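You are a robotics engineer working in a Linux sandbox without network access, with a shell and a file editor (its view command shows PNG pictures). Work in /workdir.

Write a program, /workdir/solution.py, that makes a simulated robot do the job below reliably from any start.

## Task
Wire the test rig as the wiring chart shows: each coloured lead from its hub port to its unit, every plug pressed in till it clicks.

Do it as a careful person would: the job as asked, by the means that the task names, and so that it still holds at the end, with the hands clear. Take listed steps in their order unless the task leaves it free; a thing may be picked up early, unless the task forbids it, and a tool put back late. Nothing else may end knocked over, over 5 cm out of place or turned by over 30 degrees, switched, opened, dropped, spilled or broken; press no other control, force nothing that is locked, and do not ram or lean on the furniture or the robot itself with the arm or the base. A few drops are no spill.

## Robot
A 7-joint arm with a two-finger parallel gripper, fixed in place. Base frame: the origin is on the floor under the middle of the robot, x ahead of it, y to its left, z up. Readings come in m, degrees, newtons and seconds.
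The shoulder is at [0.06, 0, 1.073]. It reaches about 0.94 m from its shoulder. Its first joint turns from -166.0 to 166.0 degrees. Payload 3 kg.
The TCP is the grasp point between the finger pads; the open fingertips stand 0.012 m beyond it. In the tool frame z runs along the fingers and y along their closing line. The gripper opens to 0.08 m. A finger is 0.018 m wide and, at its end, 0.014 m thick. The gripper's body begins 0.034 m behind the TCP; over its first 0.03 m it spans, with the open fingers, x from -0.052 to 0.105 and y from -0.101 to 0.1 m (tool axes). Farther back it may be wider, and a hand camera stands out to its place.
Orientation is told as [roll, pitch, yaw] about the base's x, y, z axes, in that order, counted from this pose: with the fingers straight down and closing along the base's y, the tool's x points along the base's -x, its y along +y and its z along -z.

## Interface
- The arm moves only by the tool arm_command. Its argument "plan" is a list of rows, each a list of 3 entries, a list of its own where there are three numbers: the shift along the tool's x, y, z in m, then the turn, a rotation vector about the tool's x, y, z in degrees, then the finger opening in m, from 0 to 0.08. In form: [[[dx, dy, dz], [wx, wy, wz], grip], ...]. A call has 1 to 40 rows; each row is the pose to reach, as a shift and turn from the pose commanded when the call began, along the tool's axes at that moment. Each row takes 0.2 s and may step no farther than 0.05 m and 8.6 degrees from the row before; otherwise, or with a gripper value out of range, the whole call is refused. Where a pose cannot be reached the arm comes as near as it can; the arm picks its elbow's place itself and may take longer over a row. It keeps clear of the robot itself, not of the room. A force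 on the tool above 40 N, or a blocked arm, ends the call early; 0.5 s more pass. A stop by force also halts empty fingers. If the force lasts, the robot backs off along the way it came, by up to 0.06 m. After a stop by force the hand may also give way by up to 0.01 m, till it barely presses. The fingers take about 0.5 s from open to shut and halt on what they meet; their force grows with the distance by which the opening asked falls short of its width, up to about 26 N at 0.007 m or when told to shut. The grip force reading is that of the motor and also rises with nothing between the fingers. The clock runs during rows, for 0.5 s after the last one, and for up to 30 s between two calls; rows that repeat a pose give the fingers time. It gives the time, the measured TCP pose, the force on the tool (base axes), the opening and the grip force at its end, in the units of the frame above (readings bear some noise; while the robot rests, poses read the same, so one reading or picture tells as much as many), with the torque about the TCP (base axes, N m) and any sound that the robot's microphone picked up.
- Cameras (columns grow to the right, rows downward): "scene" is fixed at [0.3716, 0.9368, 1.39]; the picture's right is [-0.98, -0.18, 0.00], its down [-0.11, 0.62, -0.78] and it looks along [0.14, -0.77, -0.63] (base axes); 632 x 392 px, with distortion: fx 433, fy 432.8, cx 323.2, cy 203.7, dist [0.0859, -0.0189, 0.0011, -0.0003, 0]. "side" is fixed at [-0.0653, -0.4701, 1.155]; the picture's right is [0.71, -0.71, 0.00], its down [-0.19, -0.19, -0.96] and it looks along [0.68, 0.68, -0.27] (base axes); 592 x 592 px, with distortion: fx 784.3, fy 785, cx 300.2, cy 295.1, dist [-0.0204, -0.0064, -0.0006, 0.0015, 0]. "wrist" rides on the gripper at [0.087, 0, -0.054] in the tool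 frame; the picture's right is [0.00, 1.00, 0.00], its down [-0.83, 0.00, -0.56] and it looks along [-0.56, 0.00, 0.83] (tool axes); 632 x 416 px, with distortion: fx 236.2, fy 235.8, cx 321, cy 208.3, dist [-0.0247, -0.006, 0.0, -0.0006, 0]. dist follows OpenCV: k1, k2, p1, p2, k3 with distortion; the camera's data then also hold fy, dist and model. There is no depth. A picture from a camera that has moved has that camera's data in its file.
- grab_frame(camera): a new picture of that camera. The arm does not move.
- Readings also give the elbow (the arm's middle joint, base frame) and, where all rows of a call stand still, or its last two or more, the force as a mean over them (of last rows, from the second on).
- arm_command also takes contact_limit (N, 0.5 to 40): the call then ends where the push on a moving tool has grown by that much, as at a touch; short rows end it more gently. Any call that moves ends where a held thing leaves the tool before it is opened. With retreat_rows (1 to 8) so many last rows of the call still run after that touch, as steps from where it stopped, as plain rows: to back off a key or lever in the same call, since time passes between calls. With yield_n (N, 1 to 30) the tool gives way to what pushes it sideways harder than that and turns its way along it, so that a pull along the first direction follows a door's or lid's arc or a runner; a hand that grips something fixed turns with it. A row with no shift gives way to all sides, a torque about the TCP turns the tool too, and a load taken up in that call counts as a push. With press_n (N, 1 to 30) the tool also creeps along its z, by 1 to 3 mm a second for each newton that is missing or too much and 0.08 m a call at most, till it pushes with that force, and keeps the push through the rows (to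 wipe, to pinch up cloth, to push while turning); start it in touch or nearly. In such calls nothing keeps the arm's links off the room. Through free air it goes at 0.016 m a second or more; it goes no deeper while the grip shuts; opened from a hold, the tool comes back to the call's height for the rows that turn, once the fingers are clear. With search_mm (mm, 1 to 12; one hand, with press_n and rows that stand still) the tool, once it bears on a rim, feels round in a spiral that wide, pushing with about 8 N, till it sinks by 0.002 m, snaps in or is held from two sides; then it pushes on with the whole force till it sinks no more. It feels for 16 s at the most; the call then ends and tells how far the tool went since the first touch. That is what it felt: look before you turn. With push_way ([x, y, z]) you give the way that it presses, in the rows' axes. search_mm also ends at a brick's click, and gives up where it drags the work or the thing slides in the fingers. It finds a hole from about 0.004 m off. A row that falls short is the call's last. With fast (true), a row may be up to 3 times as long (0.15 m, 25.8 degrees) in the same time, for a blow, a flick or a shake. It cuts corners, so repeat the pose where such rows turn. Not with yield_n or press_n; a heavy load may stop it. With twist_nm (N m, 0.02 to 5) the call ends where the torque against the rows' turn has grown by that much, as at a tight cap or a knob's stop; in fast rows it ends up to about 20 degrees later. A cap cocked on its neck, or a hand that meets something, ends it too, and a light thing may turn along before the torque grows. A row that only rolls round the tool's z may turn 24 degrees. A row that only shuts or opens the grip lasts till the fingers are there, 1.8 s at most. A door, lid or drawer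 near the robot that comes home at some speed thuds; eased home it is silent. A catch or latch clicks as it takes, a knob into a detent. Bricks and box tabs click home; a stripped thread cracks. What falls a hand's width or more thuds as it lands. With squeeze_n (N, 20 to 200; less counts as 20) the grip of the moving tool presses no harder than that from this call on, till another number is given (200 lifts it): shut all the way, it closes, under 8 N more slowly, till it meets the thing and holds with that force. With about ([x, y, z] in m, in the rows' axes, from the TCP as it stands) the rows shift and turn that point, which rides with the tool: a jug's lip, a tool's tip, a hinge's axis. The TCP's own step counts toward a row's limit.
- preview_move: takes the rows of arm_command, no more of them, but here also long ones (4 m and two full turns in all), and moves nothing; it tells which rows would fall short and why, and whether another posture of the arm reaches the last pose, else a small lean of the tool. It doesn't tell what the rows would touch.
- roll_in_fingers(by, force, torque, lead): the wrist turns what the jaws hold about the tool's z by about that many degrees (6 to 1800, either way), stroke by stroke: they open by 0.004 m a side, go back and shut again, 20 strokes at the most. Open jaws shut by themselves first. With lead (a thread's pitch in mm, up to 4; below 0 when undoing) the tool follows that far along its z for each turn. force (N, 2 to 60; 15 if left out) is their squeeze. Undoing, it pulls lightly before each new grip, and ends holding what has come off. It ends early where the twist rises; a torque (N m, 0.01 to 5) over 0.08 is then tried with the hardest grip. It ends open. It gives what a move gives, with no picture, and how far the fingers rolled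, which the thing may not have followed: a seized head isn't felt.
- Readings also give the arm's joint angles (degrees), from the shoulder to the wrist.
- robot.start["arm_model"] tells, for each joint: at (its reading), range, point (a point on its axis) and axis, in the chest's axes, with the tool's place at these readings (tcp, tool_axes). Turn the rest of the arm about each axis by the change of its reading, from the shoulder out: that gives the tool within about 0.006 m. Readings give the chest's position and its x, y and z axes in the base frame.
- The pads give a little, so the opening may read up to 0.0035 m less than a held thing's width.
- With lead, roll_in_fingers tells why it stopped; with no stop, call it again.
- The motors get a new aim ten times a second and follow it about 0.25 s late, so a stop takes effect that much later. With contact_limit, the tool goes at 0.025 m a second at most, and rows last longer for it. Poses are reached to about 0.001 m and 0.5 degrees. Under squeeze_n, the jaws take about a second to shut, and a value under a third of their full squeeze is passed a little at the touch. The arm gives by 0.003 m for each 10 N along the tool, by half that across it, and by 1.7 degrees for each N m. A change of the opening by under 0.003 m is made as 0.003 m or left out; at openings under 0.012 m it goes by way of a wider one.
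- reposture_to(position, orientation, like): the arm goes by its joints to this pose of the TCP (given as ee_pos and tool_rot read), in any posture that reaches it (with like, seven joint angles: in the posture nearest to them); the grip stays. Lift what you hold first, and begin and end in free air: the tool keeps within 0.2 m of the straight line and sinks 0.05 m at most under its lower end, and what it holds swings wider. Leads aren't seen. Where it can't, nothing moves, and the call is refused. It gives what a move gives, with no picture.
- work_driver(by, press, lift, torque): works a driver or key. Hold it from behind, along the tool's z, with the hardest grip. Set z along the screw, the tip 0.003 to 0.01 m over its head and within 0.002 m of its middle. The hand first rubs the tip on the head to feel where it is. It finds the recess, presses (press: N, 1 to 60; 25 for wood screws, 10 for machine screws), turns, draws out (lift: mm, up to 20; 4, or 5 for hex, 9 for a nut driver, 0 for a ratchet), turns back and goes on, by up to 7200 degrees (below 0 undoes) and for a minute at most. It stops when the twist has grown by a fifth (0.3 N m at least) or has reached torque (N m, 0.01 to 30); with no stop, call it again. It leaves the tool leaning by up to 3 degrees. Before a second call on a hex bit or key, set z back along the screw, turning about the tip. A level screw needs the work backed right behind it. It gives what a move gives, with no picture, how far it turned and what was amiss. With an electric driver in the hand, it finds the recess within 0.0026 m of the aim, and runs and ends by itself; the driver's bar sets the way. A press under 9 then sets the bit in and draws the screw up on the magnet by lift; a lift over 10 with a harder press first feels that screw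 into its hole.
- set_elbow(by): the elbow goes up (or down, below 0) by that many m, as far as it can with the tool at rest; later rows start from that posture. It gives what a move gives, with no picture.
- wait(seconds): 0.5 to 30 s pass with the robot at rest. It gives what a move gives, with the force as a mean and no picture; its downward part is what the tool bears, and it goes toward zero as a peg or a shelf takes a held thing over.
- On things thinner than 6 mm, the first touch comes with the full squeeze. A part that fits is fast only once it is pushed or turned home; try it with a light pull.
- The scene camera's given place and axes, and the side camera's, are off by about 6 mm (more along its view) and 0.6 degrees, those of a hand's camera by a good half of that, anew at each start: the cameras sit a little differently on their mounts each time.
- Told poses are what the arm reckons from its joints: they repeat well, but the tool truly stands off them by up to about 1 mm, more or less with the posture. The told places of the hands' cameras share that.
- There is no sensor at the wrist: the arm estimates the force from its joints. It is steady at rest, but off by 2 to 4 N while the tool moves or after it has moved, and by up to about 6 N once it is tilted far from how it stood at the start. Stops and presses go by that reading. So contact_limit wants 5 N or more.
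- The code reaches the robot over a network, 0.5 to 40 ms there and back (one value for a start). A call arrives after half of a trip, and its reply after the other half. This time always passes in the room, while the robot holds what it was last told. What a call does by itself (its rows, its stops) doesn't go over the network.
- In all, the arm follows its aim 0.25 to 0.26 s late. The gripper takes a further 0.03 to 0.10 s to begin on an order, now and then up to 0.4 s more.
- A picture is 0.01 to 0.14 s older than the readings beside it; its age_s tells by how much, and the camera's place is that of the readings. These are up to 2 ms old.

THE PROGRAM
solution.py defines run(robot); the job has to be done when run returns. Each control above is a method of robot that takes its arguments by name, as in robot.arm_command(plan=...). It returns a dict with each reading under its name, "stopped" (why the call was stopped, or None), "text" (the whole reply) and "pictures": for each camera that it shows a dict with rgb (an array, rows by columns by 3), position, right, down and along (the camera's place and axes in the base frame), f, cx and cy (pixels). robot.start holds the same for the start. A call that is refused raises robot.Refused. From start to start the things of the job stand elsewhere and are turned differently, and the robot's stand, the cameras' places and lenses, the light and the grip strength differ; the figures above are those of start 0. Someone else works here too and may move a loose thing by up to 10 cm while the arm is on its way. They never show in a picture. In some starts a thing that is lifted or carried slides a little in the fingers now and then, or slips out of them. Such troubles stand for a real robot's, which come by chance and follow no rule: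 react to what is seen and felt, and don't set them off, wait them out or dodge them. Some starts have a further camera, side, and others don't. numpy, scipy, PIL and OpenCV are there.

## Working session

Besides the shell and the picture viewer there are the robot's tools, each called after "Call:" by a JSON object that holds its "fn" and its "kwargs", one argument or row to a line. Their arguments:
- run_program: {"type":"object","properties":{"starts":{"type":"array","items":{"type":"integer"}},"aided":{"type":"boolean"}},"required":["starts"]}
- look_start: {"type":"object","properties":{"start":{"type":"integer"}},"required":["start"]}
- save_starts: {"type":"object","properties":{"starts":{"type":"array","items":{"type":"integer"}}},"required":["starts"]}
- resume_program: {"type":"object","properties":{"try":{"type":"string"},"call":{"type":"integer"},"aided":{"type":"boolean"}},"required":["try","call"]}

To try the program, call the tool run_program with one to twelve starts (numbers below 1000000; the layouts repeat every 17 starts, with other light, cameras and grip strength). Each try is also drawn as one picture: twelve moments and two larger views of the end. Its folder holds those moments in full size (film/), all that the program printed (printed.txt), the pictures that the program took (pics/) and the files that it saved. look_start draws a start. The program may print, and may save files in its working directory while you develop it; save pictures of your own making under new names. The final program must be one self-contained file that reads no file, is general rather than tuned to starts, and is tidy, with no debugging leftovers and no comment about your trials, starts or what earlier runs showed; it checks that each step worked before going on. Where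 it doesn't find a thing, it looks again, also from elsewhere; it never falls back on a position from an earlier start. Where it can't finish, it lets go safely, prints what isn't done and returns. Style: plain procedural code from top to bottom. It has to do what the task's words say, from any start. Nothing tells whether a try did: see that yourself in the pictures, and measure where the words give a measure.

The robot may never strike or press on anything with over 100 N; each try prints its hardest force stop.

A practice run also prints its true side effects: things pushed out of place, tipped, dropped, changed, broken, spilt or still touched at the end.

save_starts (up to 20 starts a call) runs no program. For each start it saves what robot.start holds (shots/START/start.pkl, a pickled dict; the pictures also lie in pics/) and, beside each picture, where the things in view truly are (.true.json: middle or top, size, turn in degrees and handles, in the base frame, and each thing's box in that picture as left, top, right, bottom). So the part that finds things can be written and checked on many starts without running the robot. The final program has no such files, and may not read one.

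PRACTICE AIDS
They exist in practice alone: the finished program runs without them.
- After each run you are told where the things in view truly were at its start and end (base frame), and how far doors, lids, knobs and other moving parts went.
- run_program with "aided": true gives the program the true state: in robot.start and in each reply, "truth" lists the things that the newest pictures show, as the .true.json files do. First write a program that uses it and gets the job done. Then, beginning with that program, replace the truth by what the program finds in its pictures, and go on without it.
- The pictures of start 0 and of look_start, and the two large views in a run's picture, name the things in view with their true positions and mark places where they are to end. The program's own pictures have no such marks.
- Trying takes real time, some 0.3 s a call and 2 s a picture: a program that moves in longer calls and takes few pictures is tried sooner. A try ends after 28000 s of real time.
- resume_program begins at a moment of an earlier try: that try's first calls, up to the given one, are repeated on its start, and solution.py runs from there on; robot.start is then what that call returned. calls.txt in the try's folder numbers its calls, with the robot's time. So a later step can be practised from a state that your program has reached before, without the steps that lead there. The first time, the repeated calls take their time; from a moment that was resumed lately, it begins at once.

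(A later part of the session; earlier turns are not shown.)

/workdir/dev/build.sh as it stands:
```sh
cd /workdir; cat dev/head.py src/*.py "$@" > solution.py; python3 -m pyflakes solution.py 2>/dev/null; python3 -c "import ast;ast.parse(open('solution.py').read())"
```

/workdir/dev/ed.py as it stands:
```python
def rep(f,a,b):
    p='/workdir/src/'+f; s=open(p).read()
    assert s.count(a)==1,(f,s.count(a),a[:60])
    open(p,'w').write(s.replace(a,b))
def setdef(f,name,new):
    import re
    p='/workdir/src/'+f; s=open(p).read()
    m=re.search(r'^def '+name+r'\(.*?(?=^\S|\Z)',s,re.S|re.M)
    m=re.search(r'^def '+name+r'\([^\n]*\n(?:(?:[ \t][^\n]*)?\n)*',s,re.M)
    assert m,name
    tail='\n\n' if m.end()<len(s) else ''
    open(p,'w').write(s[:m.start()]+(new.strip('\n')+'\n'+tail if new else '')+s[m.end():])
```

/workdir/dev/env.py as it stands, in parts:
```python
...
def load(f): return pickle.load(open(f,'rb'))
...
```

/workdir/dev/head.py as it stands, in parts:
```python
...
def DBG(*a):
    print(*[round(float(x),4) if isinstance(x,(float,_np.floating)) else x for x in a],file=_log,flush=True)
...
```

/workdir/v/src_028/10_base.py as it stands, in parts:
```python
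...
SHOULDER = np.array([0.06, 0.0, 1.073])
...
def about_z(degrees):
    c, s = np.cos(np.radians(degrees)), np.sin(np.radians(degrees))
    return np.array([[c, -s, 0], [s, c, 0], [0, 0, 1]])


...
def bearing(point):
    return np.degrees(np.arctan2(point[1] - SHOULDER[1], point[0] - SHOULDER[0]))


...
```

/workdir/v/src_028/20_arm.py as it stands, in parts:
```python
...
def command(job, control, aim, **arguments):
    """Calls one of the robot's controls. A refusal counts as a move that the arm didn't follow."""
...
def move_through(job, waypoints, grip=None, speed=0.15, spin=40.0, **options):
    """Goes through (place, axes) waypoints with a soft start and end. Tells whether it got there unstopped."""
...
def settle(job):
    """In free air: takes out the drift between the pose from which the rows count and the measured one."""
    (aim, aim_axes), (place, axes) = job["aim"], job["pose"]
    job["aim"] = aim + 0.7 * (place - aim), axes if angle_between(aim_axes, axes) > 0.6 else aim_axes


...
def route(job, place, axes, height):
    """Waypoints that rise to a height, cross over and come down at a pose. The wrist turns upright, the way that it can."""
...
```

```bash
cd /workdir && cat src/40_plugs.py src/60_grasp.py
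```

```text
# ---------------------------------------------------------------- finding plugs

def likeness(picture, colour):
    """An image in which a lead of that colour stands about 1 above its surroundings, and one of small gaps in it, as in print."""
    colours = log_colours(picture, 22)
    hue = np.float32(PLUGS[colour]["hue"])
    seen = colours[..., :2] - colours[..., 1:]
    if colour == "white":
        image = 1.5 * colours.mean(2) - np.minimum(2.5 * np.linalg.norm(seen - hue, axis=2), 1.2)
    else:
        image = np.clip((seen @ hue - np.abs(seen @ (hue[::-1] * np.float32([1, -1])))) / (hue @ hue), 0, 1)
    return image, cv2.morphologyEx(image, cv2.MORPH_BLACKHAT, np.ones((5, 5)))


def plug_guesses(picture, colour, height, step=0.0015):
    """Rough poses of plugs that lie near that height, best first: a short bar with a cable at one end only."""
    eye = camera_pose(picture)[0]
    middle = on_level(picture, [[picture["cx"], picture["cy"] - 40]], height)[0]
    ticks = np.arange(-1.15, 1.15, step / (eye[2] - height)) * (eye[2] - height)
    points = level_grid(np.r_[middle, 0], ticks, ticks)
    pixels = project(picture, points)
    flat, mottle = (sample(image, pixels) for image in likeness(picture, colour))
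    seen = cv2.erode(sample(clear_of_hand(picture, 3), pixels), np.ones((15, 15))) > 0.99
    around = level_grid(np.zeros(4), *[np.arange(-22, 23) * step] * 2)
    side = PLUGS[colour]["size"][1] / 2
    headings = np.arange(0, 360, 12)
    scores = []
    for heading in headings:
        u, v, _ = np.moveaxis(around @ about_z(heading), -1, 0)

        def mean_over(along, across, length, width, image=flat):
            region = np.clip((length - np.abs(u - along)) / step + 0.5, 0, 1) * np.clip((width - np.abs(v - across)) / step + 0.5, 0, 1)
            return cv2.filter2D(image, -1, (region / region.sum()).astype(np.float32))

        cable, front = mean_over(-0.023, 0, 0.007, 0.0015), mean_over(0.02, 0, 0.003, 0.007)
        cues = []
        for sign in (1, -1):
            body = mean_over(0, sign * side * 0.5, 0.009, 0.0018)
            cues += [body - mean_over(0, sign * (side + 0.0055), 0.011, 0.002), body - front,
                     1.3 * (cable - mean_over(-0.023, sign * 0.007, 0.007, 0.002))]
        cues = np.tanh(1.5 * np.array(cues))
        scores.append(0.6 * cues.min(0) + 0.4 * cues.mean(0) - 3 * mean_over(0, 0, 0.009, 0.002, mottle))
    best = np.max(scores, 0) * seen
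    peaks = np.argwhere((best == cv2.dilate(best, np.ones((15, 15)))) & (best > 0.25))
    peaks = sorted(map(tuple, peaks), key=lambda peak: -best[peak])[:8]
    return [(points[peak], headings[np.argmax([score[peak] for score in scores])], best[peak]) for peak in peaks]


def outline(colour, eyes):
    """Points on a plug's outline, their outward ways and their weights, as seen from eyes given in the plug's frame."""
    half = np.array(PLUGS[colour]["size"]) / 2
    bend = half[0] if PLUGS[colour]["round"] else 0.0012

    def rim(ways):
        return np.sign(ways) * np.r_[half - bend, 0] + bend * ways

    facing = unit(eyes * [1, 1, 0])[:, None]
    sideways = np.cross(UP, facing) * np.array([1, -1])[:, None]
    points = [rim(sideways) + UP * z for z in np.linspace(-0.0105, 0.0105, 6)]
    points += [sideways * radius + UP * z for z, radius in ((-0.0165, 0.0033), (-0.019, 0.003), (-0.022, 0.0026), (-0.026, 0.002))]
    ways = [sideways] * len(points)
    weights = [1.0] * 2 * len(points)
    for end, shares in ((1, (-0.7, -0.45, -0.15, 0.15, 0.45, 0.7)), (-1, (-0.8, -0.7, 0.7, 0.8))):
        depth = facing * np.where(eyes[:, 2] * end > HALF_BODY, -1, 1)[:, None, None]
        start = rim(sideways[:, :1]) * np.array(shares)[:, None]
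        if PLUGS[colour]["round"]:
            reach = bend * np.sqrt(1 - np.array(shares)[:, None] ** 2)
        else:
            reach = ((half - start[..., :2] * np.sign(depth[..., :2])) / (np.abs(depth[..., :2]) + 1e-6)).min(-1, keepdims=True)
        points.append(start + depth * reach + UP * end * HALF_BODY)
        ways.append(np.broadcast_to(UP * end, start.shape))
        weights += [1.0 if end > 0 else 0.5] * len(shares)
    return np.concatenate(points, 1), np.concatenate(ways, 1), np.array(weights) / np.sum(weights)


def outline_contrast(layer, colour, places, axes, margin):
    """For many poses at once: how well a picture shows the plug's colour just inside the outline and not just outside."""
    picture, image, mottle, clear = layer
    eye, lens = camera_pose(picture)
    points, ways, weights = outline(colour, np.einsum("ni,nij->nj", eye - places, axes))
    to_camera = np.swapaxes(axes, 1, 2) @ lens
    inner, outer = (to_pixels(picture, ((points + sign * margin * ways) @ to_camera + ((places - eye) @ lens)[:, None]).astype(np.float32))
                    for sign in (-1, 1))
    within = np.concatenate([inner[:, 0:12:2] * share + inner[:, 1:12:2] * (1 - share) for share in (0.2, 0.5, 0.8)], 1)
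    contrast = np.tanh(2 * (sample(image, inner) - sample(image, outer))) * sample(clear, inner) * sample(clear, outer)
    return contrast @ weights - 2 * (sample(mottle, within) * sample(clear, within)).mean(1)


def fit_plug(pictures, colour, place, axes, spread, rolls=()):
    """Fits a plug's outline to pictures by a narrowing random search. Gives its place, its axes and each picture's score.

    The rows of spread are the ways in which the pose is uncertain: a shift, then turns about the plug's own axes.
    """
    layers = [(picture, *likeness(picture, colour), clear_of_hand(picture, 2)) for picture in pictures]
    chance = np.random.default_rng(0)

    def poses(changes):
        tips, rolls = (Rotation.from_rotvec(changes[:, 3:] * part).as_matrix() for part in ([1, 1, 0], UP))
        return place + changes[:, :3], axes @ tips @ rolls

    def narrow(changes, margins):
        for margin in margins:
            scores = sum(outline_contrast(layer, colour, *poses(changes), margin) for layer in layers)
            best = changes[np.argsort(-scores)[:30]]
            changes = np.r_[best[:10], best[chance.integers(15, size=300)]
                            + 0.16 * chance.normal(size=(300, 30)) @ (best - best.mean(0))]
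        return scores.max(), changes

    finest = max(1.5 * np.linalg.norm(camera_pose(pictures[-1])[0] - place) / pictures[-1]["f"], 0.0007)
    changes = narrow(chance.normal(size=(2000, len(spread))) @ spread, np.linspace(0.003, 0.0018, 6))[1]
    wobble = chance.normal(size=changes.shape) * [0.0004, 0.0004, 0.0004, 0.03, 0.03, 0.25]
    starts = [changes + wobble + np.eye(6)[5] * np.radians(roll) for roll in rolls] or [changes]
    fits = [narrow(start, np.linspace(0.0015, finest, 7)) for start in starts]
    places, turned = poses(max(fits, key=lambda fit: fit[0])[1][:10].mean(0, keepdims=True))
    return places[0], turned[0], np.array([outline_contrast(layer, colour, places, turned, 1.2 * finest)[0] for layer in layers])


def outline_edges(picture, image, clear, colour, place, axes):
    """Outline points in the plug's frame, the pixels of the edges found near them, the ways across those and their weights."""
    points, ways, weights = (part[0] if part.ndim > 1 else part for part in outline(colour, ((camera_pose(picture)[0] - place) @ axes)[None]))
    pixels = project(picture, points @ axes.T + place)
    across = unit(project(picture, (points + 0.001 * ways) @ axes.T + place) - pixels)
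    steps = np.arange(-5, 5.1, 0.25)
    line = pixels[:, None] + across[:, None] * steps[:, None]
    rgb, like = sample(picture["rgb"].astype(np.float32), line), sample(image, line)
    drop = np.clip(like[:, :-12] - like[:, 12:], 0, 0.6) * sample(clear, line).min(1, keepdims=True)
    strength = (drop * np.linalg.norm(rgb[:, 4:-8] - rgb[:, 8:-4], axis=2)) ** 2 + 1e-9
    found = pixels + across * (strength @ steps[6:-6] / strength.sum(1))[:, None]
    return points, found, across, np.sqrt(weights / weights.max()) * drop.max(1) / 0.6


def sharpen(pictures, colour, place, axes, flat=False):
    """Refines a plug's pose till its outline lies on the edges in the pictures. A flat one may only turn about the vertical."""
    if flat:
        axes = about_z(np.degrees(np.arctan2(axes[1, 2], axes[0, 2]))) @ about_y(90)
    freedom = np.array([0.3, 0.002, 0.002]) if flat else 0.3
    layers = [(picture, likeness(picture, colour)[0], clear_of_hand(picture, 2)) for picture in pictures]
    for _ in range(5):
        edges = [outline_edges(*layer, colour, place, axes) for layer in layers]

        def errors(x):
            turned = axes @ turn(x[3:6])
            return np.concatenate([x[:3] / 0.005, x[3:6] / freedom, x[6:] / 0.3] + [
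                (((project(picture, points @ turned.T + place + x[:3]) - found) * across).sum(1) + x[6]) * weights / 0.4
                for picture, (points, found, across, weights) in zip(pictures, edges)])

        change = least_squares(errors, np.zeros(7), loss="soft_l1", x_scale="jac", max_nfev=8).x
        place, axes = place + change[:3], axes @ turn(change[3:6])
    return place, axes


def lying_plug(pictures, colour, guess):
    """Fits a plug to pictures, from a guess made in the first of them."""
    place, heading = guess[:2]
    sight = unit(place - camera_pose(pictures[0])[0])
    spread = np.r_[np.diag([0.002, 0.002, 0.002, 0.2, 0.4, 0]), [np.r_[sight * 0.014 / abs(sight[2]), 0, 0, 0]]]
    return fit_plug(pictures, colour, place, about_z(heading) @ about_y(110), spread,
                    [0] if PLUGS[colour]["round"] else [0, 45, 90, 135])


# ---------------------------------------------------------------- picking a plug up

def box_points(low, high, step):
    return np.stack(np.meshgrid(*[np.linspace(a, b, int(np.ceil((b - a) / step)) + 1) for a, b in zip(low, high)]), -1).reshape(-1, 3)


def hand_points(opening):
    """Points on the fingertips, and on the rest of the hand with some room to spare, in the tool frame."""
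    inner = opening / 2
    finger = np.r_[box_points((-0.009, inner - 0.005, -0.006), (0.009, inner + 0.0145, 0.012), 0.01),
                   box_points((-0.01, inner + 0.008, -0.011), (0.01, inner + 0.021, -0.011), 0.012),
                   box_points((-0.011, inner + 0.01, -0.016), (0.011, inner + 0.025, -0.016), 0.012),
                   box_points((-0.012, inner + 0.012, -0.022), (0.012, inner + 0.03, -0.022), 0.012)]
    return np.r_[finger, finger * [1, -1, 1],
                 box_points((-0.021, -0.104, -0.031), (0.021, 0.104, -0.031), 0.016),
                 box_points((-0.033, -0.104, -0.045), (0.033, 0.104, -0.045), 0.022),
                 box_points((-0.044, -0.021, -0.045), (-0.044, 0.021, -0.045), 0.015),
                 box_points((-0.056, -0.021, -0.09), (-0.056, 0.021, -0.047), 0.015),
                 box_points((0.072, -0.017, -0.085), (0.12, 0.017, -0.04), 0.016),
                 box_points((-0.05, -0.05, -0.25), (0.05, 0.05, -0.1), 0.1)]


def skyline(job, points, headroom):
    """The height of the known things under each point: bench, rig, chart, and seated plugs with headroom for their cables."""
    x, y, _ = np.moveaxis(to_rig(job["rig"], points), -1, 0)
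    height = np.full(x.shape, BENCH_Z + 0.001)
    for front, back, top in ((-BOARD_X, BOARD_X, BOARD_Z), (HUB_FRONT, HUB_BACK, 0), (UNIT_FRONT, UNIT_BACK, 0), (0.052, BOARD_X, 0.029)):
        height[(x > front - 0.002) & (x < back + 0.002) & (np.abs(y) < BOARD_Y + 0.002)] = top
    for socket in job["seated"]:
        height[np.hypot(x - SOCKETS[socket, 0], y - SOCKETS[socket, 1]) < 0.012] = 2 * HALF_BODY + RELIEF + headroom
    x, y, _ = np.moveaxis(to_rig(job["chart"], points), -1, 0)
    chart = np.minimum(BENCH_Z + CHART_SLOPE * (x - CHART_FOOT), CHART_TOP + 0.02)
    return job["rig"][2] + np.maximum(height, np.where(np.abs(y) < CHART_HALF + 0.01, chart, -1))


def room_for(job, places, axes, opening, floor=0.0, headroom=0.0):
    """The index of the first of many tool poses that the arm reaches with the hand clear of the known things, or None."""
    for first in range(0, len(places), 100):
        points = hand_points(opening) @ np.swapaxes(axes[first:first + 100], 1, 2) + places[first:first + 100, None]
        for k in first + np.flatnonzero((points[..., 2] > np.maximum(skyline(job, points, headroom), floor)).all(1)):
            last_joint, from_flip = wrist_state(places[k], axes[k])
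            if stretch(places[k], axes[k]) < 0.712 and -200 < last_joint < 138 and from_flip > 0.05:
                return k
    return None


def plan_grasp(job, colour, place, axes):
    """The best grip on the rear of a plug's body: (cost, tool place, tool axes, opening), or None."""
    plug = PLUGS[colour]
    opening = np.hypot(*plug["size"]) + 0.004 if not plug["round"] else plug["size"][1] + 0.011
    floor = min(place[2] - plug["size"][0] / 2 - 0.0005, job["rig"][2] + BENCH_Z + 0.005)
    diagonal = np.degrees(np.arctan2(*plug["size"]))
    narrow_side = 2 if job["wiring"][colour][0] in job["seated"] else 6
    options = []
    for roll in range(0, 360, 6):
        frame = axes @ about_z(roll)
        askew = 0 if plug["round"] else abs((roll + 90) % 180 - 90)
        if abs(frame[2, 1]) > 0.65:
            continue
        for angle in range(35, 111, 5):
            tool = frame @ about_y(-angle)
            for shallow in (0.0, 0.003, 0.005, 0.0065, 0.0075, 0.0085):
                cost = (abs(angle - 43) / 20 + 2 * (angle > WIPE_RANGE) + 80 * shallow + 3 * abs(frame[2, 1])
                        + min((3 * askew / diagonal) ** 2, narrow_side + (3 * (90 - askew) / (90 - diagonal)) ** 2)
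                        + 2 * (1 + tool[2, 2]) - 0.2 * tool[:, 1] @ about_z(job["rig"][3])[:, 1])
                if tool[2, 2] < -0.66:
                    options.append((cost, place + frame @ [shallow, 0, -0.006] - tool @ PAD_MIDDLE, tool))
    if not options:
        return None
    costs, places, tools = map(np.array, zip(*sorted(options, key=lambda option: option[0])))
    grasps = []
    for headroom, penalty in ((0.01, 0), (0, 1.5)):
        free = room_for(job, places, tools, opening, floor, headroom)
        if free is not None:
            grasps.append((costs[free] + penalty, places[free], tools[free], opening))
    return min(grasps, key=lambda grasp: grasp[0], default=None)


def over_board(job, point):
    return (np.abs(to_rig(job["rig"], point)[:2]) < [BOARD_X + 0.01, BOARD_Y + 0.01]).all()


def loose_guesses(job, picture, colour):
    """Plug guesses but for those on the chart or in a socket; those beside the rig come first."""
    eye, rig = camera_pose(picture)[0], job["rig"]
    seated = from_rig(rig, SOCKETS[sorted(job["seated"])] + UP * HALF_BODY)
    kept = []
    for place, heading, score in plug_guesses(picture, colour, rig[2] + BOARD_Z):
        sight = unit(place - eye)
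        behind, along, _ = to_rig(job["chart"], place)
        in_socket = (np.linalg.norm(np.cross(seated - eye, sight), axis=1) < 0.01).any()
        if not in_socket and not (behind > CHART_FOOT and abs(along) < CHART_HALF + 0.1):
            on_rig = over_board(job, place) or over_board(job, place + sight * 0.055 / sight[2])
            kept.append((0.4 * on_rig - score, place, heading, score))
    return [guess[1:] for guess in sorted(kept, key=lambda guess: guess[0])]


def inspect(job, colour, spot, way, again=True):
    """Looks at a spot from both sides of the way that a plug lies there. Gives the loose plugs of that colour."""
    targets, viewpoint = [spot + about_z(way)[:, 1] * side for side in (0.07, -0.07)], (job["rig"][3], -10, 0.22, 0.08)
    poses = [viewing_pose(target, *viewpoint) for target in targets]
    nearer = max((within_reach(*pose)[0] - pose[0] for pose in poses), key=np.linalg.norm)
    pictures = [view(job, target + nearer, *viewpoint) for target in targets]
    raise_elbow(job)
    track_rig(job, pictures[0])
    plugs = []
    for order in (1, -1):
        for guess in loose_guesses(job, pictures[::order][0], colour)[:4]:
            if plugs and guess[2] < 0.5 or len(plugs) == 2:
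                continue
            place, axes, scores = lying_plug(pictures[::order], colour, guess)
            DBG('fit', colour, to_rig(job['rig'], place), axes[:, 2] @ about_z(job['rig'][3]), axes[2, 1], guess[2], scores)
            least = 0.7 if colour != "white" else 0.9 if over_board(job, place) else 0.86
            if scores.mean() < least or scores.min() < 0.55:
                continue
            if again and not plugs and abs(axes[:, 2] @ about_z(way)[:, 1]) > 0.75:
                DBG('! again')
                plugs = inspect(job, colour, place, np.degrees(np.arctan2(axes[1, 2], axes[0, 2])), False)
                if plugs:
                    return plugs
            flat = -0.17 < axes[2, 2] < 0.3 and place[2] < job["rig"][2] + BENCH_Z + 0.015
            place, axes = sharpen(pictures, colour, place, axes, flat)
            plugs.append(dict(place=place, axes=axes, flat=flat, pictures=pictures, grasp=plan_grasp(job, colour, place, axes)))
            VS(job, colour, place, axes, plugs[-1]['grasp'])
        if plugs:
            break
    return plugs


def find_loose_plugs(job, colour):
    """Looks where a plug was last left, if anywhere, and then over the rig and the bench all round it."""
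    rig, heading = job["rig"], job["chart"][3]
    stations = [(0, -0.22), (-0.1, -0.03), (0.03, 0.03), (0, 0.22), (0.05, -0.42)]
    plugs = []
    if colour in job["left_at"]:
        plugs = inspect(job, colour, from_rig(rig, [-0.14, job["left_at"][colour], BOARD_Z]), rig[3])
        stations.insert(2, stations.pop(0))
    for ahead, aside in stations:
        if plugs:
            break
        picture = view(job, rig[:3] + about_z(heading) @ [ahead, aside, 0], heading, -18, 0.33, 0.08)
        track_rig(job, picture)
        for guess in loose_guesses(job, picture, colour)[:2]:
            if not plugs and guess[2] > 0.4:
                plugs = inspect(job, colour, *guess[:2])
    return plugs


def holding(job, colour):
    size = PLUGS[colour]["size"]
    return job["grip"] == 0 and size[0] - 0.0021 < job["reading"]["gripper_width"] < np.hypot(*size) + 0.003


def grip_side(job, colour, slack=0.0013):
    """Across which of its axes (0 or 1) the fingers hold the plug's body, or None if they don't."""
    misfit = np.abs(job["reading"]["gripper_width"] + 0.0008 - np.array(PLUGS[colour]["size"]))
    return None if misfit.min() > slack + 0.0005 * PLUGS[colour]["round"] else int(misfit[1] <= misfit[0])


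def failures_at(job, place):
    return sum(np.linalg.norm(place - other) < 0.015 for other in job["failed_at"])


def pick(job, colour, plug):
    """Takes a last look and grips the plug. Gives how it sits in the hand, or None.

    The hand's shadow or a glare may spoil that look, so it counts for less where the plug has been found a second time.
    """
    _, spot, tool, opening = plug["grasp"]
    near = spot - 0.035 * tool[:, 2] + 0.008 * UP
    if not (travel(job, near + 0.025 * UP, tool, opening) and move(job, near, tool, contact_limit=10)):
        return None
    settle(job)
    picture = look(job)
    across = np.linalg.svd([plug["place"] - camera_pose(picture)[0]])[2][1:]
    place, axes, score = fit_plug([picture], colour, plug["place"], plug["axes"], np.c_[0.002 * across, np.zeros((2, 3))])
    DBG('last look', score, 1000 * (place - plug['place']), 'tool z', tool[:, 2] @ about_z(job['rig'][3]), 'y', tool[:, 1] @ about_z(job['rig'][3]))
    least = (0.6 if colour == "white" else 0.3) / (1 + failures_at(job, place))
    if score[0] < least or np.linalg.norm(place - plug["place"]) > 0.004:
        return None
    place, axes = sharpen(plug["pictures"] + [picture], colour, place, axes, plug["flat"])
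    grasp = plan_grasp(job, colour, place, axes)
    VS(job, colour, place, axes, grasp)
    spot, tool = grasp[1:3] if grasp and angle_between(tool, grasp[2]) < 25 else (spot + place - plug["place"], tool)
    move(job, spot + 0.006 * UP, tool, speed=0.04, contact_limit=10)
    settle(job)
    move(job, spot, tool, speed=0.01, contact_limit=6)
    if job["pose"][0][2] > spot[2] + 0.001:
        move(job, spot, speed=0.01, contact_limit=8)
    if job["pose"][0][2] > spot[2] + 0.003:
        DBG('! blocked')
        back_off(job)
        return None
    spot, tool = job["pose"]
    set_grip(job, 0)
    if not holding(job, colour):
        let_go(job)
        return None
    middle, nose = (place - spot) @ tool * [1, 0, 1], unit(axes[:, 2] @ tool * [1, 0, 1])
    pivot = middle + nose * ((PAD_MIDDLE - middle) @ nose)
    held = dict(colour=colour, side=grip_side(job, colour), pivot=pivot, angle=np.degrees(np.arctan2(nose[0], nose[2])),
                length=(middle - pivot) @ nose + HALF_BODY + PLUGS[colour]["nose"][2])
    DBG('held', held)
    TP(job, colour, 'picked')
    return held


def back_off(job):
    place, axes = job["aim"]
    move(job, place + 0.012 * UP - 0.07 * axes[:, 2], speed=0.08)


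def open_fingers(job):
    set_grip(job, max(job["reading"]["gripper_width"], 0.012) + 0.012)


def let_go(job):
    open_fingers(job)
    back_off(job)
```

```bash
cd /workdir && python3 dev/sm.py 033_start301; cat dev/lg.sh; grep -n "=====" runs/033_start301/log.txt | head -5; awk '/===== green5_133/{f=1} f{print} /===== green5_1[6-9]/{if(f)exit}' runs/033_start301/log.txt | sed -E 's/ +/ /g; s/\[ /[/g' | cut -c1-200 | tail -22
```

```text
# 033_start301
  15 blue7_15   look0.76 NF@35 r-0.0 c1.2 side1 a44 |0/28 w2 f0.4 in(0,0) <snap13>
  73 blue4_73   look0.83 r-0.41 c6.0 sideNone a45 NF@94
  96 blue4_96   look0.87 r-0.03 c0.0 side1 a44 |0/28 w2 f0.6 in(0,0) <snap6>
 133 green5_133 !elbow look0.88 r-0.0 c1.2 side1 a44 NF@167 NF@173
 176 green5_176 !elbow look0.93 r-0.03 c0.0 side1 a44 |0/28 w1 f-0.0 in(0,0) <snap12>
 239 green2_239 !elbow look0.85 r0.94 c2.9 side1 a49 |0/28 w5 f0.0 in(0,0) R <snap21> R
 285 red6_285   look0.55 r-0.0 c1.2 side1 a44 |0/28 w4 f0.4 in(0,0) <snap14>
 347 red0_347   look0.72 r0.43 c-0.0 side1 a44 |0/28 w3 f1.8 in(0,0) <snap15>
 386 yellow8_386 look0.89 NF@408 NF@409 r-0.0 c1.2 side1 a44 |0/28 w2 f0.3 in(0,0) <snap15>
 447 yellow1_447 nograsp look0.77 r0.49 c4.7 sideNone a59 NF@470
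 473 yellow1_473 look0.84 r0.86 c2.8 side1 a59 |0/28 w7 f-0.3 in(0,0) R <snap20> R
 516 white9_516 !elbow look0.98 r0.0 c1.2 side1 a45 |30/28 w1 f0.6 in(0,0) <snap12>
 580 white3_580 look0.79 r0.79 c-0.0 side1 a44 |0/28 w2 f0.7 in(0,0) <snap16> !elbow !doubts {} end 627.4
# usage: lg.sh run_start [from-pattern] : compact log
grep -v '^   pic' runs/$1/log.txt | sed -n "/${2:-=====}/,/${3:-ZZZZ}/p" | sed -E 's/np.float(32|64)//g; s/array//g; s/ +/ /g; s/\[ /[/g; s/([0-9]\.[0-9]{4})[0-9]+/\1/g' | cut -c1-210
17:===== blue7_15
83:===== blue4_73
107:===== blue4_96
161:===== green5_133
197:===== green5_176
 . 148.0 [0.175 -0.2242 0.0333] [0.2, 45.1, -88.7] F [-2.7 -1.5 2.1] w 0.0236 0.1 q [137, -74, -119, 84, -17, 49, 90] 
 . 149.5 [0.1751 -0.2264 0.0086] [0.3, 45.1, -88.6] F [-2.2 -3.2 1. ] w 0.0236 0.1 q [137, -76, -120, 82, -17, 49, 89] 
 pic k024_pick real 165
last look [0.8804] [0.2814 0.3725 0.0216] tool z [-0.1256 0.6959 -0.7071] y [0.9838 0.1791 0.0015]
plug green [0.1693 -0.193 -0.033 ] [-0.18 0.98 -0. ] roll -0.0 cost 1.2 err [-0.3 0.9 -0.8] 0 0
 . 151.9 [0.1707 -0.2011 -0.0182] [0.2, 45.1, -89.2] F [-1.6 -4. 3.2] w 0.0236 0.0 q [140, -79, -122, 81, -18, 45, 89] 
 . 153.2 [0.171 -0.2012 -0.0229] [0.2, 45.1, -89.2] F [-2.1 -1.9 5.1] w 0.0236 0.0 q [141, -80, -122, 81, -18, 45, 89] 
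 . 154.0 [0.1711 -0.2012 -0.0229] [0.2, 45.1, -89.2] F [-2.1 -1.8 5. ] w 0.0236 0.4 q [141, -80, -122, 81, -18, 45, 89] 
 . 154.9 [0.1706 -0.2011 -0.0229] [0.2, 45.2, -89.2] F [-3. -2.5 6.2] w 0.0143 41.1 q [141, -80, -122, 81, -18, 45, 89] 
held {'colour': 'green', 'side': 1, 'pivot': array([-0.0056, 0. , 0.0086]), 'angle': np.float64(44.81918514942786), 'length': np.float64(0.03223180515236124)}
 true picked green rig [0.1695 -0.1924 -0.0312] tool [0.0002 0.0004 0.012 ] yaw -170 tilt 90
 . 159.2 [0.1754 -0.2296 0.41 ] [0.2, 45.1, -89.1] F [-0.6 -3. 0.6] w 0.0143 41.1 q [136, -52, -103, 66, -7, 80, 106] 
 . 163.8 [-0.22 0.0639 0.4005] [0.1, -15.1, -9.4] F [-0.6 -1.4 0.9] w 0.0143 41.4 q [152, -20, -85, 101, -35, 78, 82] 
 . 166.3 [-0.2256 0.0644 0.2155] [0.1, -15.0, -9.4] F [-2.3 -1. 2.2] w 0.0143 40.8 q [163, -29, -101, 117, -51, 61, 96] 
 . 167.9 [-0.179 0.0753 0.177 ] [0.0, -13.1, -9.7] F [-2. -2.6 0.9] w 0.0143 41.0 q [163, -68, -89, 109, -82, 86, 103] 
NOT FOLLOWED None []
 . 171.6 [-0.1494 -0.0952 0.0192] [0.2, -0.1, -9.4] F [-2.9 -0.6 1. ] w 0.0143 41.1 q [136, -79, -100, 129, -88, 74, 94] 
 . 173.7 [-0.1493 -0.0952 -0.0104] [0.1, -0.2, -9.4] F [-0.3 -1.1 3. ] w 0.0143 41.5 q [137, -80, -104, 128, -91, 72, 94] 
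NOT FOLLOWED stopped in row 2: the force on the tool changed by as much as was asked; the commanded pose now lies on the row's line, as far along as the tool got []
 . 174.7 [-0.1493 -0.0952 -0.0104] [0.1, -0.2, -9.4] F [-0.2 -0.6 1.6] w 0.0264 0.1 q [137, -80, -104, 128, -91, 72, 94] 
 . 176.4 [-0.1499 -0.0959 0.0714] [0.1, -0.2, -9.4] F [-0.5 -1.6 0.5] w 0.0264 0.1 q [134, -76, -94, 130, -82, 78, 93] 
===== green5_176
```

```bash
cd /workdir && cat > /tmp/q1.py <<'E'
import glob,re,numpy as np
for d in sorted(glob.glob('runs/0[23][3478]_*')):
    Q=[];T=[]
    for l in open(d+'/log.txt'):
        m=re.search(r'^   \. (\S+) .* q \[(.*?)\]',l)
        if m: T.append(float(m.group(1))); Q.append([int(a) for a in m.group(2).split(',')])
    if len(Q)<100: continue
    Q=np.array(Q); k=np.abs(Q[:,0]).argmax()
    if np.abs(Q[:,0]).max()>110 or np.abs(Q[:,2]).max()>120: print(d,Q.min(0),Q.max(0),T[k],Q[k],(np.abs(Q[:,0])>110).sum())
E
python3 /tmp/q1.py; sh dev/lg.sh 033_start301 green5_133 green5_176 | head -14;  sh dev/lg.sh 033_start301 blue4_96 green5_133 | tail -5;  sh dev/lg.sh 033_start301 green5_176 green2 | head -12
```

```text
runs/023_start56 [ -8 -16 -61 107 -69 -32 -20] [111  41  45 155  27  75 106] 934.7 [111  32 -60 136  12  13  52] 1
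runs/024_start114 [  19  -49 -123   54  -42   -9  -87] [121  64  13 161  87 102  98] 340.8 [ 121  -49 -123  145   18   13   59] 4
runs/024_start115 [ -20  -60 -116   53  -73  -14  -92] [128  57  45 161 104  94 114] 342.4 [ 128  -59 -115  156   31  -11   57] 5
runs/024_start141 [   0  -72 -145   55  -76  -17 -103] [162  98  26 161 109 106 112] 143.7 [ 162  -64 -129   55  -41   85   28] 39
runs/027_start200 [-134  -67  -56   53  -83  -10 -113] [115  58 158 153 148  88 118] 561.1 [-134  -43  148   82   20   70  -18] 10
runs/027_start207 [  11  -77 -122   57  -62  -13   -9] [163  58  22 166  98  86 110] 139.6 [ 163  -66 -122   57  -45   86   39] 12
runs/027_start209 [ -14  -72 -136   55  -83  -18  -62] [163  52  45 168  82  86 119] 146.8 [ 163  -62 -134   56  -36   84   27] 27
runs/033_start301 [  17  -80 -125   54  -91   -8  -24] [163  77  -1 161  85  92 106] 141.4 [ 163  -65 -124   55  -43   86   35] 30
runs/033_start302 [   0  -61 -113   67  -27  -11 -109] [129  51  32 162  99  82 109] 382.7 [ 129  -60 -112  153   50  -10   40] 6
runs/033_start309 [  17  -78 -121   57  -67  -13  -15] [162  58  18 166  95  89 113] 117.2 [ 162  -67 -120   57  -46   86   40] 14
runs/033_start311 [ -62  -38  -70   57 -106  -17  -81] [116  67  90 170  98  89 118] 532.0 [116  25 -70 151  12   3  44] 1
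===== green5_133
 . 135.1 [0.006 -0.2209 0.2513] [0.1, 17.9, -4.1] F [1.3 0.5 0.7] w 0.08 0.1 q [136, -27, -114, 102, -16, 83, 31] 
track 27 [-0.2613 0.7257 -0.0026]
 . 139.8 [0.0562 -0.2266 0.1234] [0.3, 10.1, -9.4] F [1.5 -1.7 -0.5] w 0.08 0.0 q [144, -38, -125, 105, -29, 63, 40] 
 . 141.4 [0.1927 -0.1897 0.1243] [0.3, 10.1, -9.4] F [0.3 0.4 0.8] w 0.08 0.1 q [163, -65, -124, 55, -43, 86, 35] 
 . 142.3 [0.1925 -0.1894 0.1244] [0.3, 10.0, -9.4] F [-0.1 -0.4 1.1] w 0.08 0.1 q [163, -65, -124, 56, -43, 86, 35] 
! elbow
track 9 [0.3615 0.0047 0.0762]
fit green [0.1694 -0.1937 -0.0329] [-0.158 0.9873 -0.0184] 0.3701 0.781 [0.8924 0.9191]
plug green [0.1692 -0.1933 -0.0329] [-0.18 0.98 -0. ] roll -0.0 cost 1.2 err [-0.5 0.7 -0.8] 0 0
fit green [0.2121 -0.1857 -0.0316] [-0.1844 0.9825 0.0249] 0.9995 0.7011 [0.8922 0.9152]
plug green [0.2121 -0.1852 -0.0322] [-0.18 0.98 0. ] roll -0.0 cost 6.2 err [-0.8 0.7 -0. ] 0 0
 . 148.0 [0.175 -0.2242 0.0333] [0.2, 45.1, -88.7] F [-2.7 -1.5 2.1] w 0.0236 0.1 q [137, -74, -119, 84, -17, 49, 90] 
 . 149.5 [0.1751 -0.2264 0.0086] [0.3, 45.1, -88.6] F [-2.2 -3.2 1. ] w 0.0236 0.1 q [137, -76, -120, 82, -17, 49, 89] 
lean 0 depth 9.0 [-1.8 -0.7 -0.6] [0.22 -0.34 0.17] {'snap'}
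 true pressed blue rig [-0.078 -0.1041 0.0148] tool [0.0016 -0.0006 0.0058] yaw 89 tilt 2
 . 131.3 [-0.0803 -0.1044 0.021 ] [0.1, -28.1, -9.6] F [-2.9 -2.7 0.1] w 0.0285 0.0 q [77, 34, -42, 138, -3, -3, 56] 
 . 133.0 [-0.1128 -0.1042 0.0944] [0.1, -28.1, -9.6] F [-2.7 -1.7 -0.1] w 0.0285 0.1 q [100, 24, -62, 145, -4, 4, 56] 
===== green5_133
===== green5_176
 . 178.1 [-0.1438 -0.0262 0.1236] [-0.1, 10.0, -9.4] F [0.8 -0.9 0.8] w 0.0797 0.0 q [147, -78, -90, 114, -69, 85, 89] 
 . 179.6 [-0.1437 -0.1668 0.1236] [0.0, 9.9, -9.4] F [-0.9 -2.8 0.3] w 0.0797 0.1 q [122, -79, -86, 132, -69, 86, 83] 
 . 182.0 [-0.144 -0.1661 0.1236] [0.2, 10.2, -9.2] F [0.7 -1.6 0.2] w 0.0797 0.0 q [136, -9, -109, 139, -3, 46, 39] 
! elbow
track 21 [0.5293 -0.1164 -0.0582]
fit green [-0.1566 -0.0928 -0.0212] [-0.6171 -0.1723 -0.7678] -0.1128 0.8935 [0.8794 0.8891]
plug green [-0.1566 -0.093 -0.0214] [-0.6 -0.17 -0.78] roll -0.03 cost 0.0 err [0. 0.4 -0.3] -2 2
fit green [-0.1534 0.07 -0.0263] [-0.6981 0.4083 -0.5881] 0.0539 0.7422 [0.8895 0.8822]
plug green [-0.1535 0.07 -0.026 ] [-0.72 0.41 -0.56] roll 0.01 cost -0.0 err [-0.1 0.5 -0.7] 1 -1
 . 186.5 [-0.1571 -0.0946 0.0536] [1.9, -6.5, 8.7] F [-1.8 -0.1 0. ] w 0.0232 0.0 q [89, 22, -47, 140, 38, 22, 0] 
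 . 188.1 [-0.1567 -0.0935 0.0297] [1.9, -6.6, 8.7] F [-1.2 -2.2 0.9] w 0.0232 0.0 q [84, 26, -42, 138, 45, 20, -4] 
```

```bash
cd /workdir && grep -l reposture runs/*/calls.txt; grep -n " 142.3 s\| 135.1 s" runs/033_start301/calls.txt; cat dev/resume.sh
```

```text
runs/013_start13/calls.txt
runs/018_start21/calls.txt
runs/024_start134/calls.txt
95:95 135.1 s arm_command
96:96 135.1 s grab_frame
101:101 142.3 s set_elbow
# usage: resume.sh run section "colours" : builds a solution that continues from that section's start; prints the call number
sh dev/build.sh
python3 - "$@" <<'P'
import sys,pickle,re
exec(open('/workdir/dev/env.py').read())
run_,sec,cols=sys.argv[1:4]
f=sections('/workdir/runs/'+run_)[sec][0]
t=0
for l in open(f'/workdir/runs/{run_}/log.txt'):
    if l.startswith('   . '): t=float(l.split()[1])
    if l.startswith('===== '+sec): break
print('call',[l.strip() for l in open(f'/workdir/runs/{run_}/calls.txt') if abs(float(l.split()[1])-t)<0.06][:1])
open('/workdir/solution.py','a').write(f'''
def find_rig(job):
    old=_pk.load(open("{f}","rb"))["job"]
    job.update({{k:v for k,v in old.items() if k not in ("aim","pose","followed","grip")}})
    return True
def find_chart(job): return True
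def lead_order(w): return "{cols}".split()
''')
P
```

```bash
cd /workdir && for r in 018_start21 024_start134; do grep reposture runs/$r/calls.txt; t=$(grep reposture runs/$r/calls.txt | head -1 | awk '{print $2}'); grep -B6 -A2 "^   \. $t " runs/$r/log.txt | sed -E 's/ +/ /g' | cut -c1-200; done
```

```text
132 196.9 s reposture_to
fit green [-0.121 0.0558 -0.0205] [-0.582 -0.5242 -0.6217] 0.5418 0.8826 [0.9242 0.9306]
plug green [-0.1211 0.0555 -0.0207] [-0.56 -0.52 -0.65] roll 0.5 cost 4.6 err [ 0.7 0.1 -1. ] -1 57
 . 192.4 [-0.1287 0.0774 0.1312] [-30.6, 0.8, -0.4] F [ 1.2 -0.8 0.4] w 0.0235 0.0 q [60, 72, 8, 22, -21, 113, 61] 
NOT FOLLOWED None []
 . 193.1 [-0.1292 0.077 0.1334] [-30.7, 0.8, 0.1] F [2.1 0.1 0. ] w 0.0235 0.1 q [60, 72, 8, 21, -21, 113, 61] 
NOT FOLLOWED None []
 . 196.9 [-0.2177 -0.1567 0.3103] [-0.1, 0.1, 58.1] F [ 1.6 1.4 -0.4] w 0.0235 0.1 q [50, -18, 7, 133, 2, 64, -2] 
 . 200.6 [-0.1283 0.0779 0.0285] [-31.3, 0.7, 0.2] F [0.8 0.6 0.8] w 0.0235 0.0 q [65, 75, -9, 31, -5, 100, 60] 
 pic k029_pick real 300
286 414.9 s reposture_to
 . 407.1 [-0.0796 0.026 0.0786] [0.1, -27.9, -119.0] F [-1.4 -2.5 -0.4] w 0.0241 0.1 q [40, 73, 17, 28, -22, 106, -193] 
===== red6_407
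 . 408.6 [-0.0802 0.0243 0.1236] [0.2, -27.8, -118.9] F [-3.5 -0. 0.7] w 0.0799 0.0 q [41, 71, 16, 25, -22, 111, -194] pop
NOT FOLLOWED None []
 . 409.6 [-0.0805 0.0234 0.124 ] [0.0, -28.0, -118.8] F [-2. -0.4 0.6] w 0.0799 0.1 q [41, 72, 15, 23, -21, 111, -194] 
NOT FOLLOWED None []
 . 414.9 [-0.1599 -0.2162 0.312 ] [0.0, 0.0, 42.6] F [-2.1 0.1 0.2] w 0.0799 0.1 q [35, -18, 7, 133, 2, 64, -2] 
 . 417.1 [ 0.11 -0.1903 0.2513] [0.1, 17.9, 5.0] F [-1.7 -1.4 1.6] w 0.0799 0.0 q [22, 23, -6, 87, 6, 86, 10] 
 pic k059_view real 863
```

```bash
cd /workdir && cp -r src v/src_033 && cat > /tmp/e.py <<'E'
exec(open('/workdir/dev/ed.py').read())
setdef('20_arm.py','travel','''def fresh_posture(job):
    """Draws the empty hand back into free air, and there sets the arm's joints to a plain posture."""
    place, axes = job["aim"]
    way = bearing(place)
    rest = SHOULDER + about_z(way) @ [0.45, 0, 0.05]
    move_through(job, [(place - 0.12 * axes[:, 2], None), (rest, None)])
    DBG('! reposture')
    command(job, job["robot"].reposture_to, None, position=rest.tolist(), orientation=[0, 0, way], like=[way, -5, 0, 120, 0, 60, 0])


def travel(job, place, axes, grip=None):
    """Takes the empty hand to a pose, by way of a fresh posture if the shoulder is wound up or the arm gets stuck."""
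    for awkward in (abs(job["reading"]["joint angles"][0]) > 130, True):
        if awkward:
            fresh_posture(job)
        if move_through(job, route(job, place, axes, job["rig"][2] + 0.16), grip, speed=0.22, spin=50):
            break
    settle(job)
    return job["followed"]
''')
E
python3 /tmp/e.py && sh dev/resume.sh 033_start301 green5_133 "green"
```

```text
call ['94 133.0 s arm_command']
```

Call:
{"fn": "resume_program", "kwargs": {
  "try": "033_start301",
  "call": 94,
  "aided": true
}}

```text
start 301: the program ran to its end; ended at 278 s after 106 calls; force stops 0; side effects: none; picture: runs/034_start301/film.png
truly, at the start (base frame, m): red lead middle [0.709, 0.041, 0.757]; red plug middle [0.729, 0.142, 0.76], turned -179.0 degrees; red plug middle [0.685, 0.141, 0.76], turned -179.0 degrees; yellow lead middle [0.463, 0.037, 0.757]; yellow plug middle [0.483, 0.139, 0.76], turned -179.0 degrees; yellow plug middle [0.439, 0.138, 0.76], turned -179.0 degrees; green lead middle [0.791, 0.043, 0.757]; green plug middle [0.811, 0.145, 0.76], turned -179.0 degrees; green plug middle [0.767, 0.144, 0.76], turned -179.0 degrees; white lead middle [0.545, 0.038, 0.757]; white plug middle [0.565, 0.141, 0.76], turned -179.0 degrees; white plug middle [0.521, 0.14, 0.76], turned -179.0 degrees; blue lead middle [0.626, 0.04, 0.757]; blue plug middle [0.647, 0.14, 0.759], turned -179.0 degrees; blue plug middle [0.603, 0.139, 0.759], turned -179.0 degrees
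truly, at the end (base frame, m): red lead middle [0.709, 0.041, 0.757]; red plug middle [0.729, 0.142, 0.76], turned -179.0 degrees; red plug middle [0.685, 0.141, 0.76], turned -179.0 degrees; yellow lead middle [0.463, 0.037, 0.757]; yellow plug middle [0.483, 0.139, 0.76], turned -179.0 degrees; yellow plug middle [0.439, 0.138, 0.76], turned -179.0 degrees; green lead middle [0.658, 0.41, 0.832]; green plug middle [0.555, 0.374, 0.805], turned 81.0 degrees; green plug middle [0.676, 0.459, 0.805], turned -99.0 degrees; white lead middle [0.545, 0.038, 0.757]; white plug middle [0.565, 0.141, 0.76], turned -179.0 degrees; white plug middle [0.521, 0.14, 0.76], turned -179.0 degrees; blue lead middle [0.636, 0.305, 0.83]; blue plug middle [0.537, 0.271, 0.807], turned 81.0 degrees; blue plug middle [0.658, 0.356, 0.807], turned -100.0 degrees; test rig middle [0.631, 0.361, 0.785], turned -100.0 degrees
The red lead is not wired.
The yellow lead is not wired.
The white lead is not wired.
```

```bash
cd /workdir && sh dev/build.sh; sh dev/lg.sh 034_start301 green5_133 green2 | head -26 | cut -c1-150
```

```text
===== green5_133
 . 135.0 [0.0055 -0.2211 0.2513] [0.1, 18.2, -4.1] F [1.8 -0.8 0.6] w 0.08 0.1 q [136, -27, -114, 101, -16, 83, 31] 
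track 27 [-0.1514 0.7507 -0.0063]
 . 141.8 [-0.0923 -0.2663 0.3317] [0.2, 17.9, -4.2] F [1.4 -0.8 1.4] w 0.08 0.1 q [121, 19, -116, 116, 19, 91, 1] 
! reposture
 . 145.8 [-0.0926 -0.2663 0.3305] [0.1, 0.1, 14.6] F [0.4 -0.6 0.4] w 0.08 0.0 q [14, -18, 0, 131, 0, 67, 0] 
 . 147.7 [0.0562 -0.2109 0.1241] [-0.2, 10.0, -9.5] F [0.8 -1.1 0. ] w 0.08 0.1 q [12, 25, 0, 105, 3, 58, 20] 
 . 149.5 [0.1968 -0.2016 0.1246] [-0.1, 9.9, -9.5] F [-0.1 -0.5 -0.4] w 0.08 0.1 q [9, 53, 0, 57, 3, 78, 17] 
track 10 [0.1655 0.0507 0.0591]
fit green [0.1688 -0.1936 -0.0326] [-0.1582 0.9872 -0.0214] 0.3737 0.7149 [0.8897 0.9111]
plug green [0.1686 -0.1933 -0.0324] [-0.18 0.98 -0. ] roll -0.0 cost 1.2 err [-1.2 0.8 -0.2] 0 0
fit green [0.2112 -0.1858 -0.0311] [-0.1798 0.9835 0.0198] 0.9996 0.6802 [0.8866 0.9161]
plug green [0.2111 -0.1854 -0.0313] [-0.18 0.98 0. ] roll -0.0 cost 5.8 err [-2. 0.7 0.9] 0 0
 . 155.9 [0.1748 -0.2257 0.034 ] [0.4, 45.0, -88.7] F [-0.6 -1.1 1.9] w 0.0236 0.1 q [-3, 51, 4, 82, 49, 60, 57] 
 . 157.4 [0.1744 -0.2258 0.0084] [0.3, 45.0, -88.8] F [-1.5 -2.4 3.3] w 0.0236 0.0 q [-3, 53, 4, 80, 50, 58, 55] 
last look [0.8177] [0.2766 -0.9836 -0.0687] tool z [-0.1252 0.6953 -0.7077] y [0.9839 0.1787 0.0015]
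plug green [0.1692 -0.193 -0.0332] [-0.18 0.98 -0. ] roll -0.0 cost 1.2 err [-0.6 1. -1. ] 0 0
 . 159.8 [0.1707 -0.2008 -0.0188] [0.3, 44.9, -88.7] F [-1.3 -3.1 1. ] w 0.0236 0.1 q [-2, 57, 5, 79, 50, 56, 55] 
 . 160.9 [0.1706 -0.2013 -0.0234] [0.3, 44.9, -88.8] F [-2.2 -3.2 2.4] w 0.0236 0.0 q [-2, 57, 5, 78, 50, 56, 55] 
 . 161.6 [0.1706 -0.2014 -0.0234] [0.3, 44.9, -88.8] F [-2.1 -3.2 2.4] w 0.0236 0.0 q [-2, 58, 5, 78, 50, 56, 55] 
 . 162.6 [0.1705 -0.2014 -0.0235] [0.2, 45.0, -88.8] F [-2.1 -2.7 3.8] w 0.0143 41.1 q [-2, 58, 5, 78, 50, 56, 55] 
held {'colour': 'green', 'side': 1, 'pivot': ([-0.0054, 0. , 0.0084]), 'angle': (45.0257), 'length': (0.0324)}
 true picked green rig [0.1697 -0.1924 -0.0312] tool [0.0009 0.0007 0.0118] yaw -170 tilt 90
 . 166.9 [0.1743 -0.2291 0.4105] [0.3, 44.9, -88.9] F [-2.2 -1.3 2.9] w 0.0143 41.2 q [-5, 30, 3, 64, 42, 88, 84] 
 . 171.4 [-0.2217 0.063 0.4 ] [-0.1, -15.2, -9.4] F [-2.5 -2. -1.4] w 0.0143 40.9 q [35, 0, 20, 103, -14, 71, 69] 
 . 174.0 [-0.2266 0.0628 0.2142] [0.0, -15.2, -9.5] F [-0.4 -1. 0.4] w 0.0143 40.9 q [35, 7, 20, 121, -22, 47, 79] 
```

```bash
cd /workdir && cat > /tmp/mv.py <<'E'
import glob,pickle,numpy as np
names=set()
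for d in sorted(glob.glob('runs/0[23][3478]_*')):
    F=sorted(glob.glob(d+'/k*.pkl'))
    if len(F)<40: continue
    first={};out={}
    for f in F[::2]:
        T=pickle.load(open(f,'rb'))
        for t in T['truth'] or []:
            n=t['name']; names.add(n)
            if 'plug' in n: continue
            if 'lead' in n and 'tray' not in n and n.split()[0] in T['job']['left_at']: continue
            first.setdefault(n,np.array(t['centre']))
            e=np.linalg.norm(first[n]-t['centre'])
            if e>0.008 and n not in out: out[n]=(round(e,3),f[-16:])
    if out: print(d,out)
print(names)
E
python3 /tmp/mv.py; grep -c "track failed" runs/0[23][3478]_*/log.txt | grep -v ":0"; df -h /workdir | tail -1
```

```text
runs/024_start111 {'test rig': (np.float64(0.01), '/k037_insert.pkl')}
runs/024_start134 {'test rig': (np.float64(0.009), '29_square_up.pkl')}
{'red plug', 'leads tray', 'test rig', 'blue lead', 'red lead', 'yellow lead', 'green plug', 'white lead', 'blue plug', 'wiring chart', 'yellow plug', 'green lead', 'white plug'}
runs/024_start109/log.txt:1
runs/024_start116/log.txt:1
runs/024_start134/log.txt:7
runs/027_start200/log.txt:3
runs/027_start201/log.txt:1
runs/027_start205/log.txt:2
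runs/027_start215/log.txt:1
runs/028_start211/log.txt:1
runs/028_start221/log.txt:1
runs/033_start300/log.txt:1
runs/033_start305/log.txt:1
/dev/vda        252G   11G   71G  14% /
```

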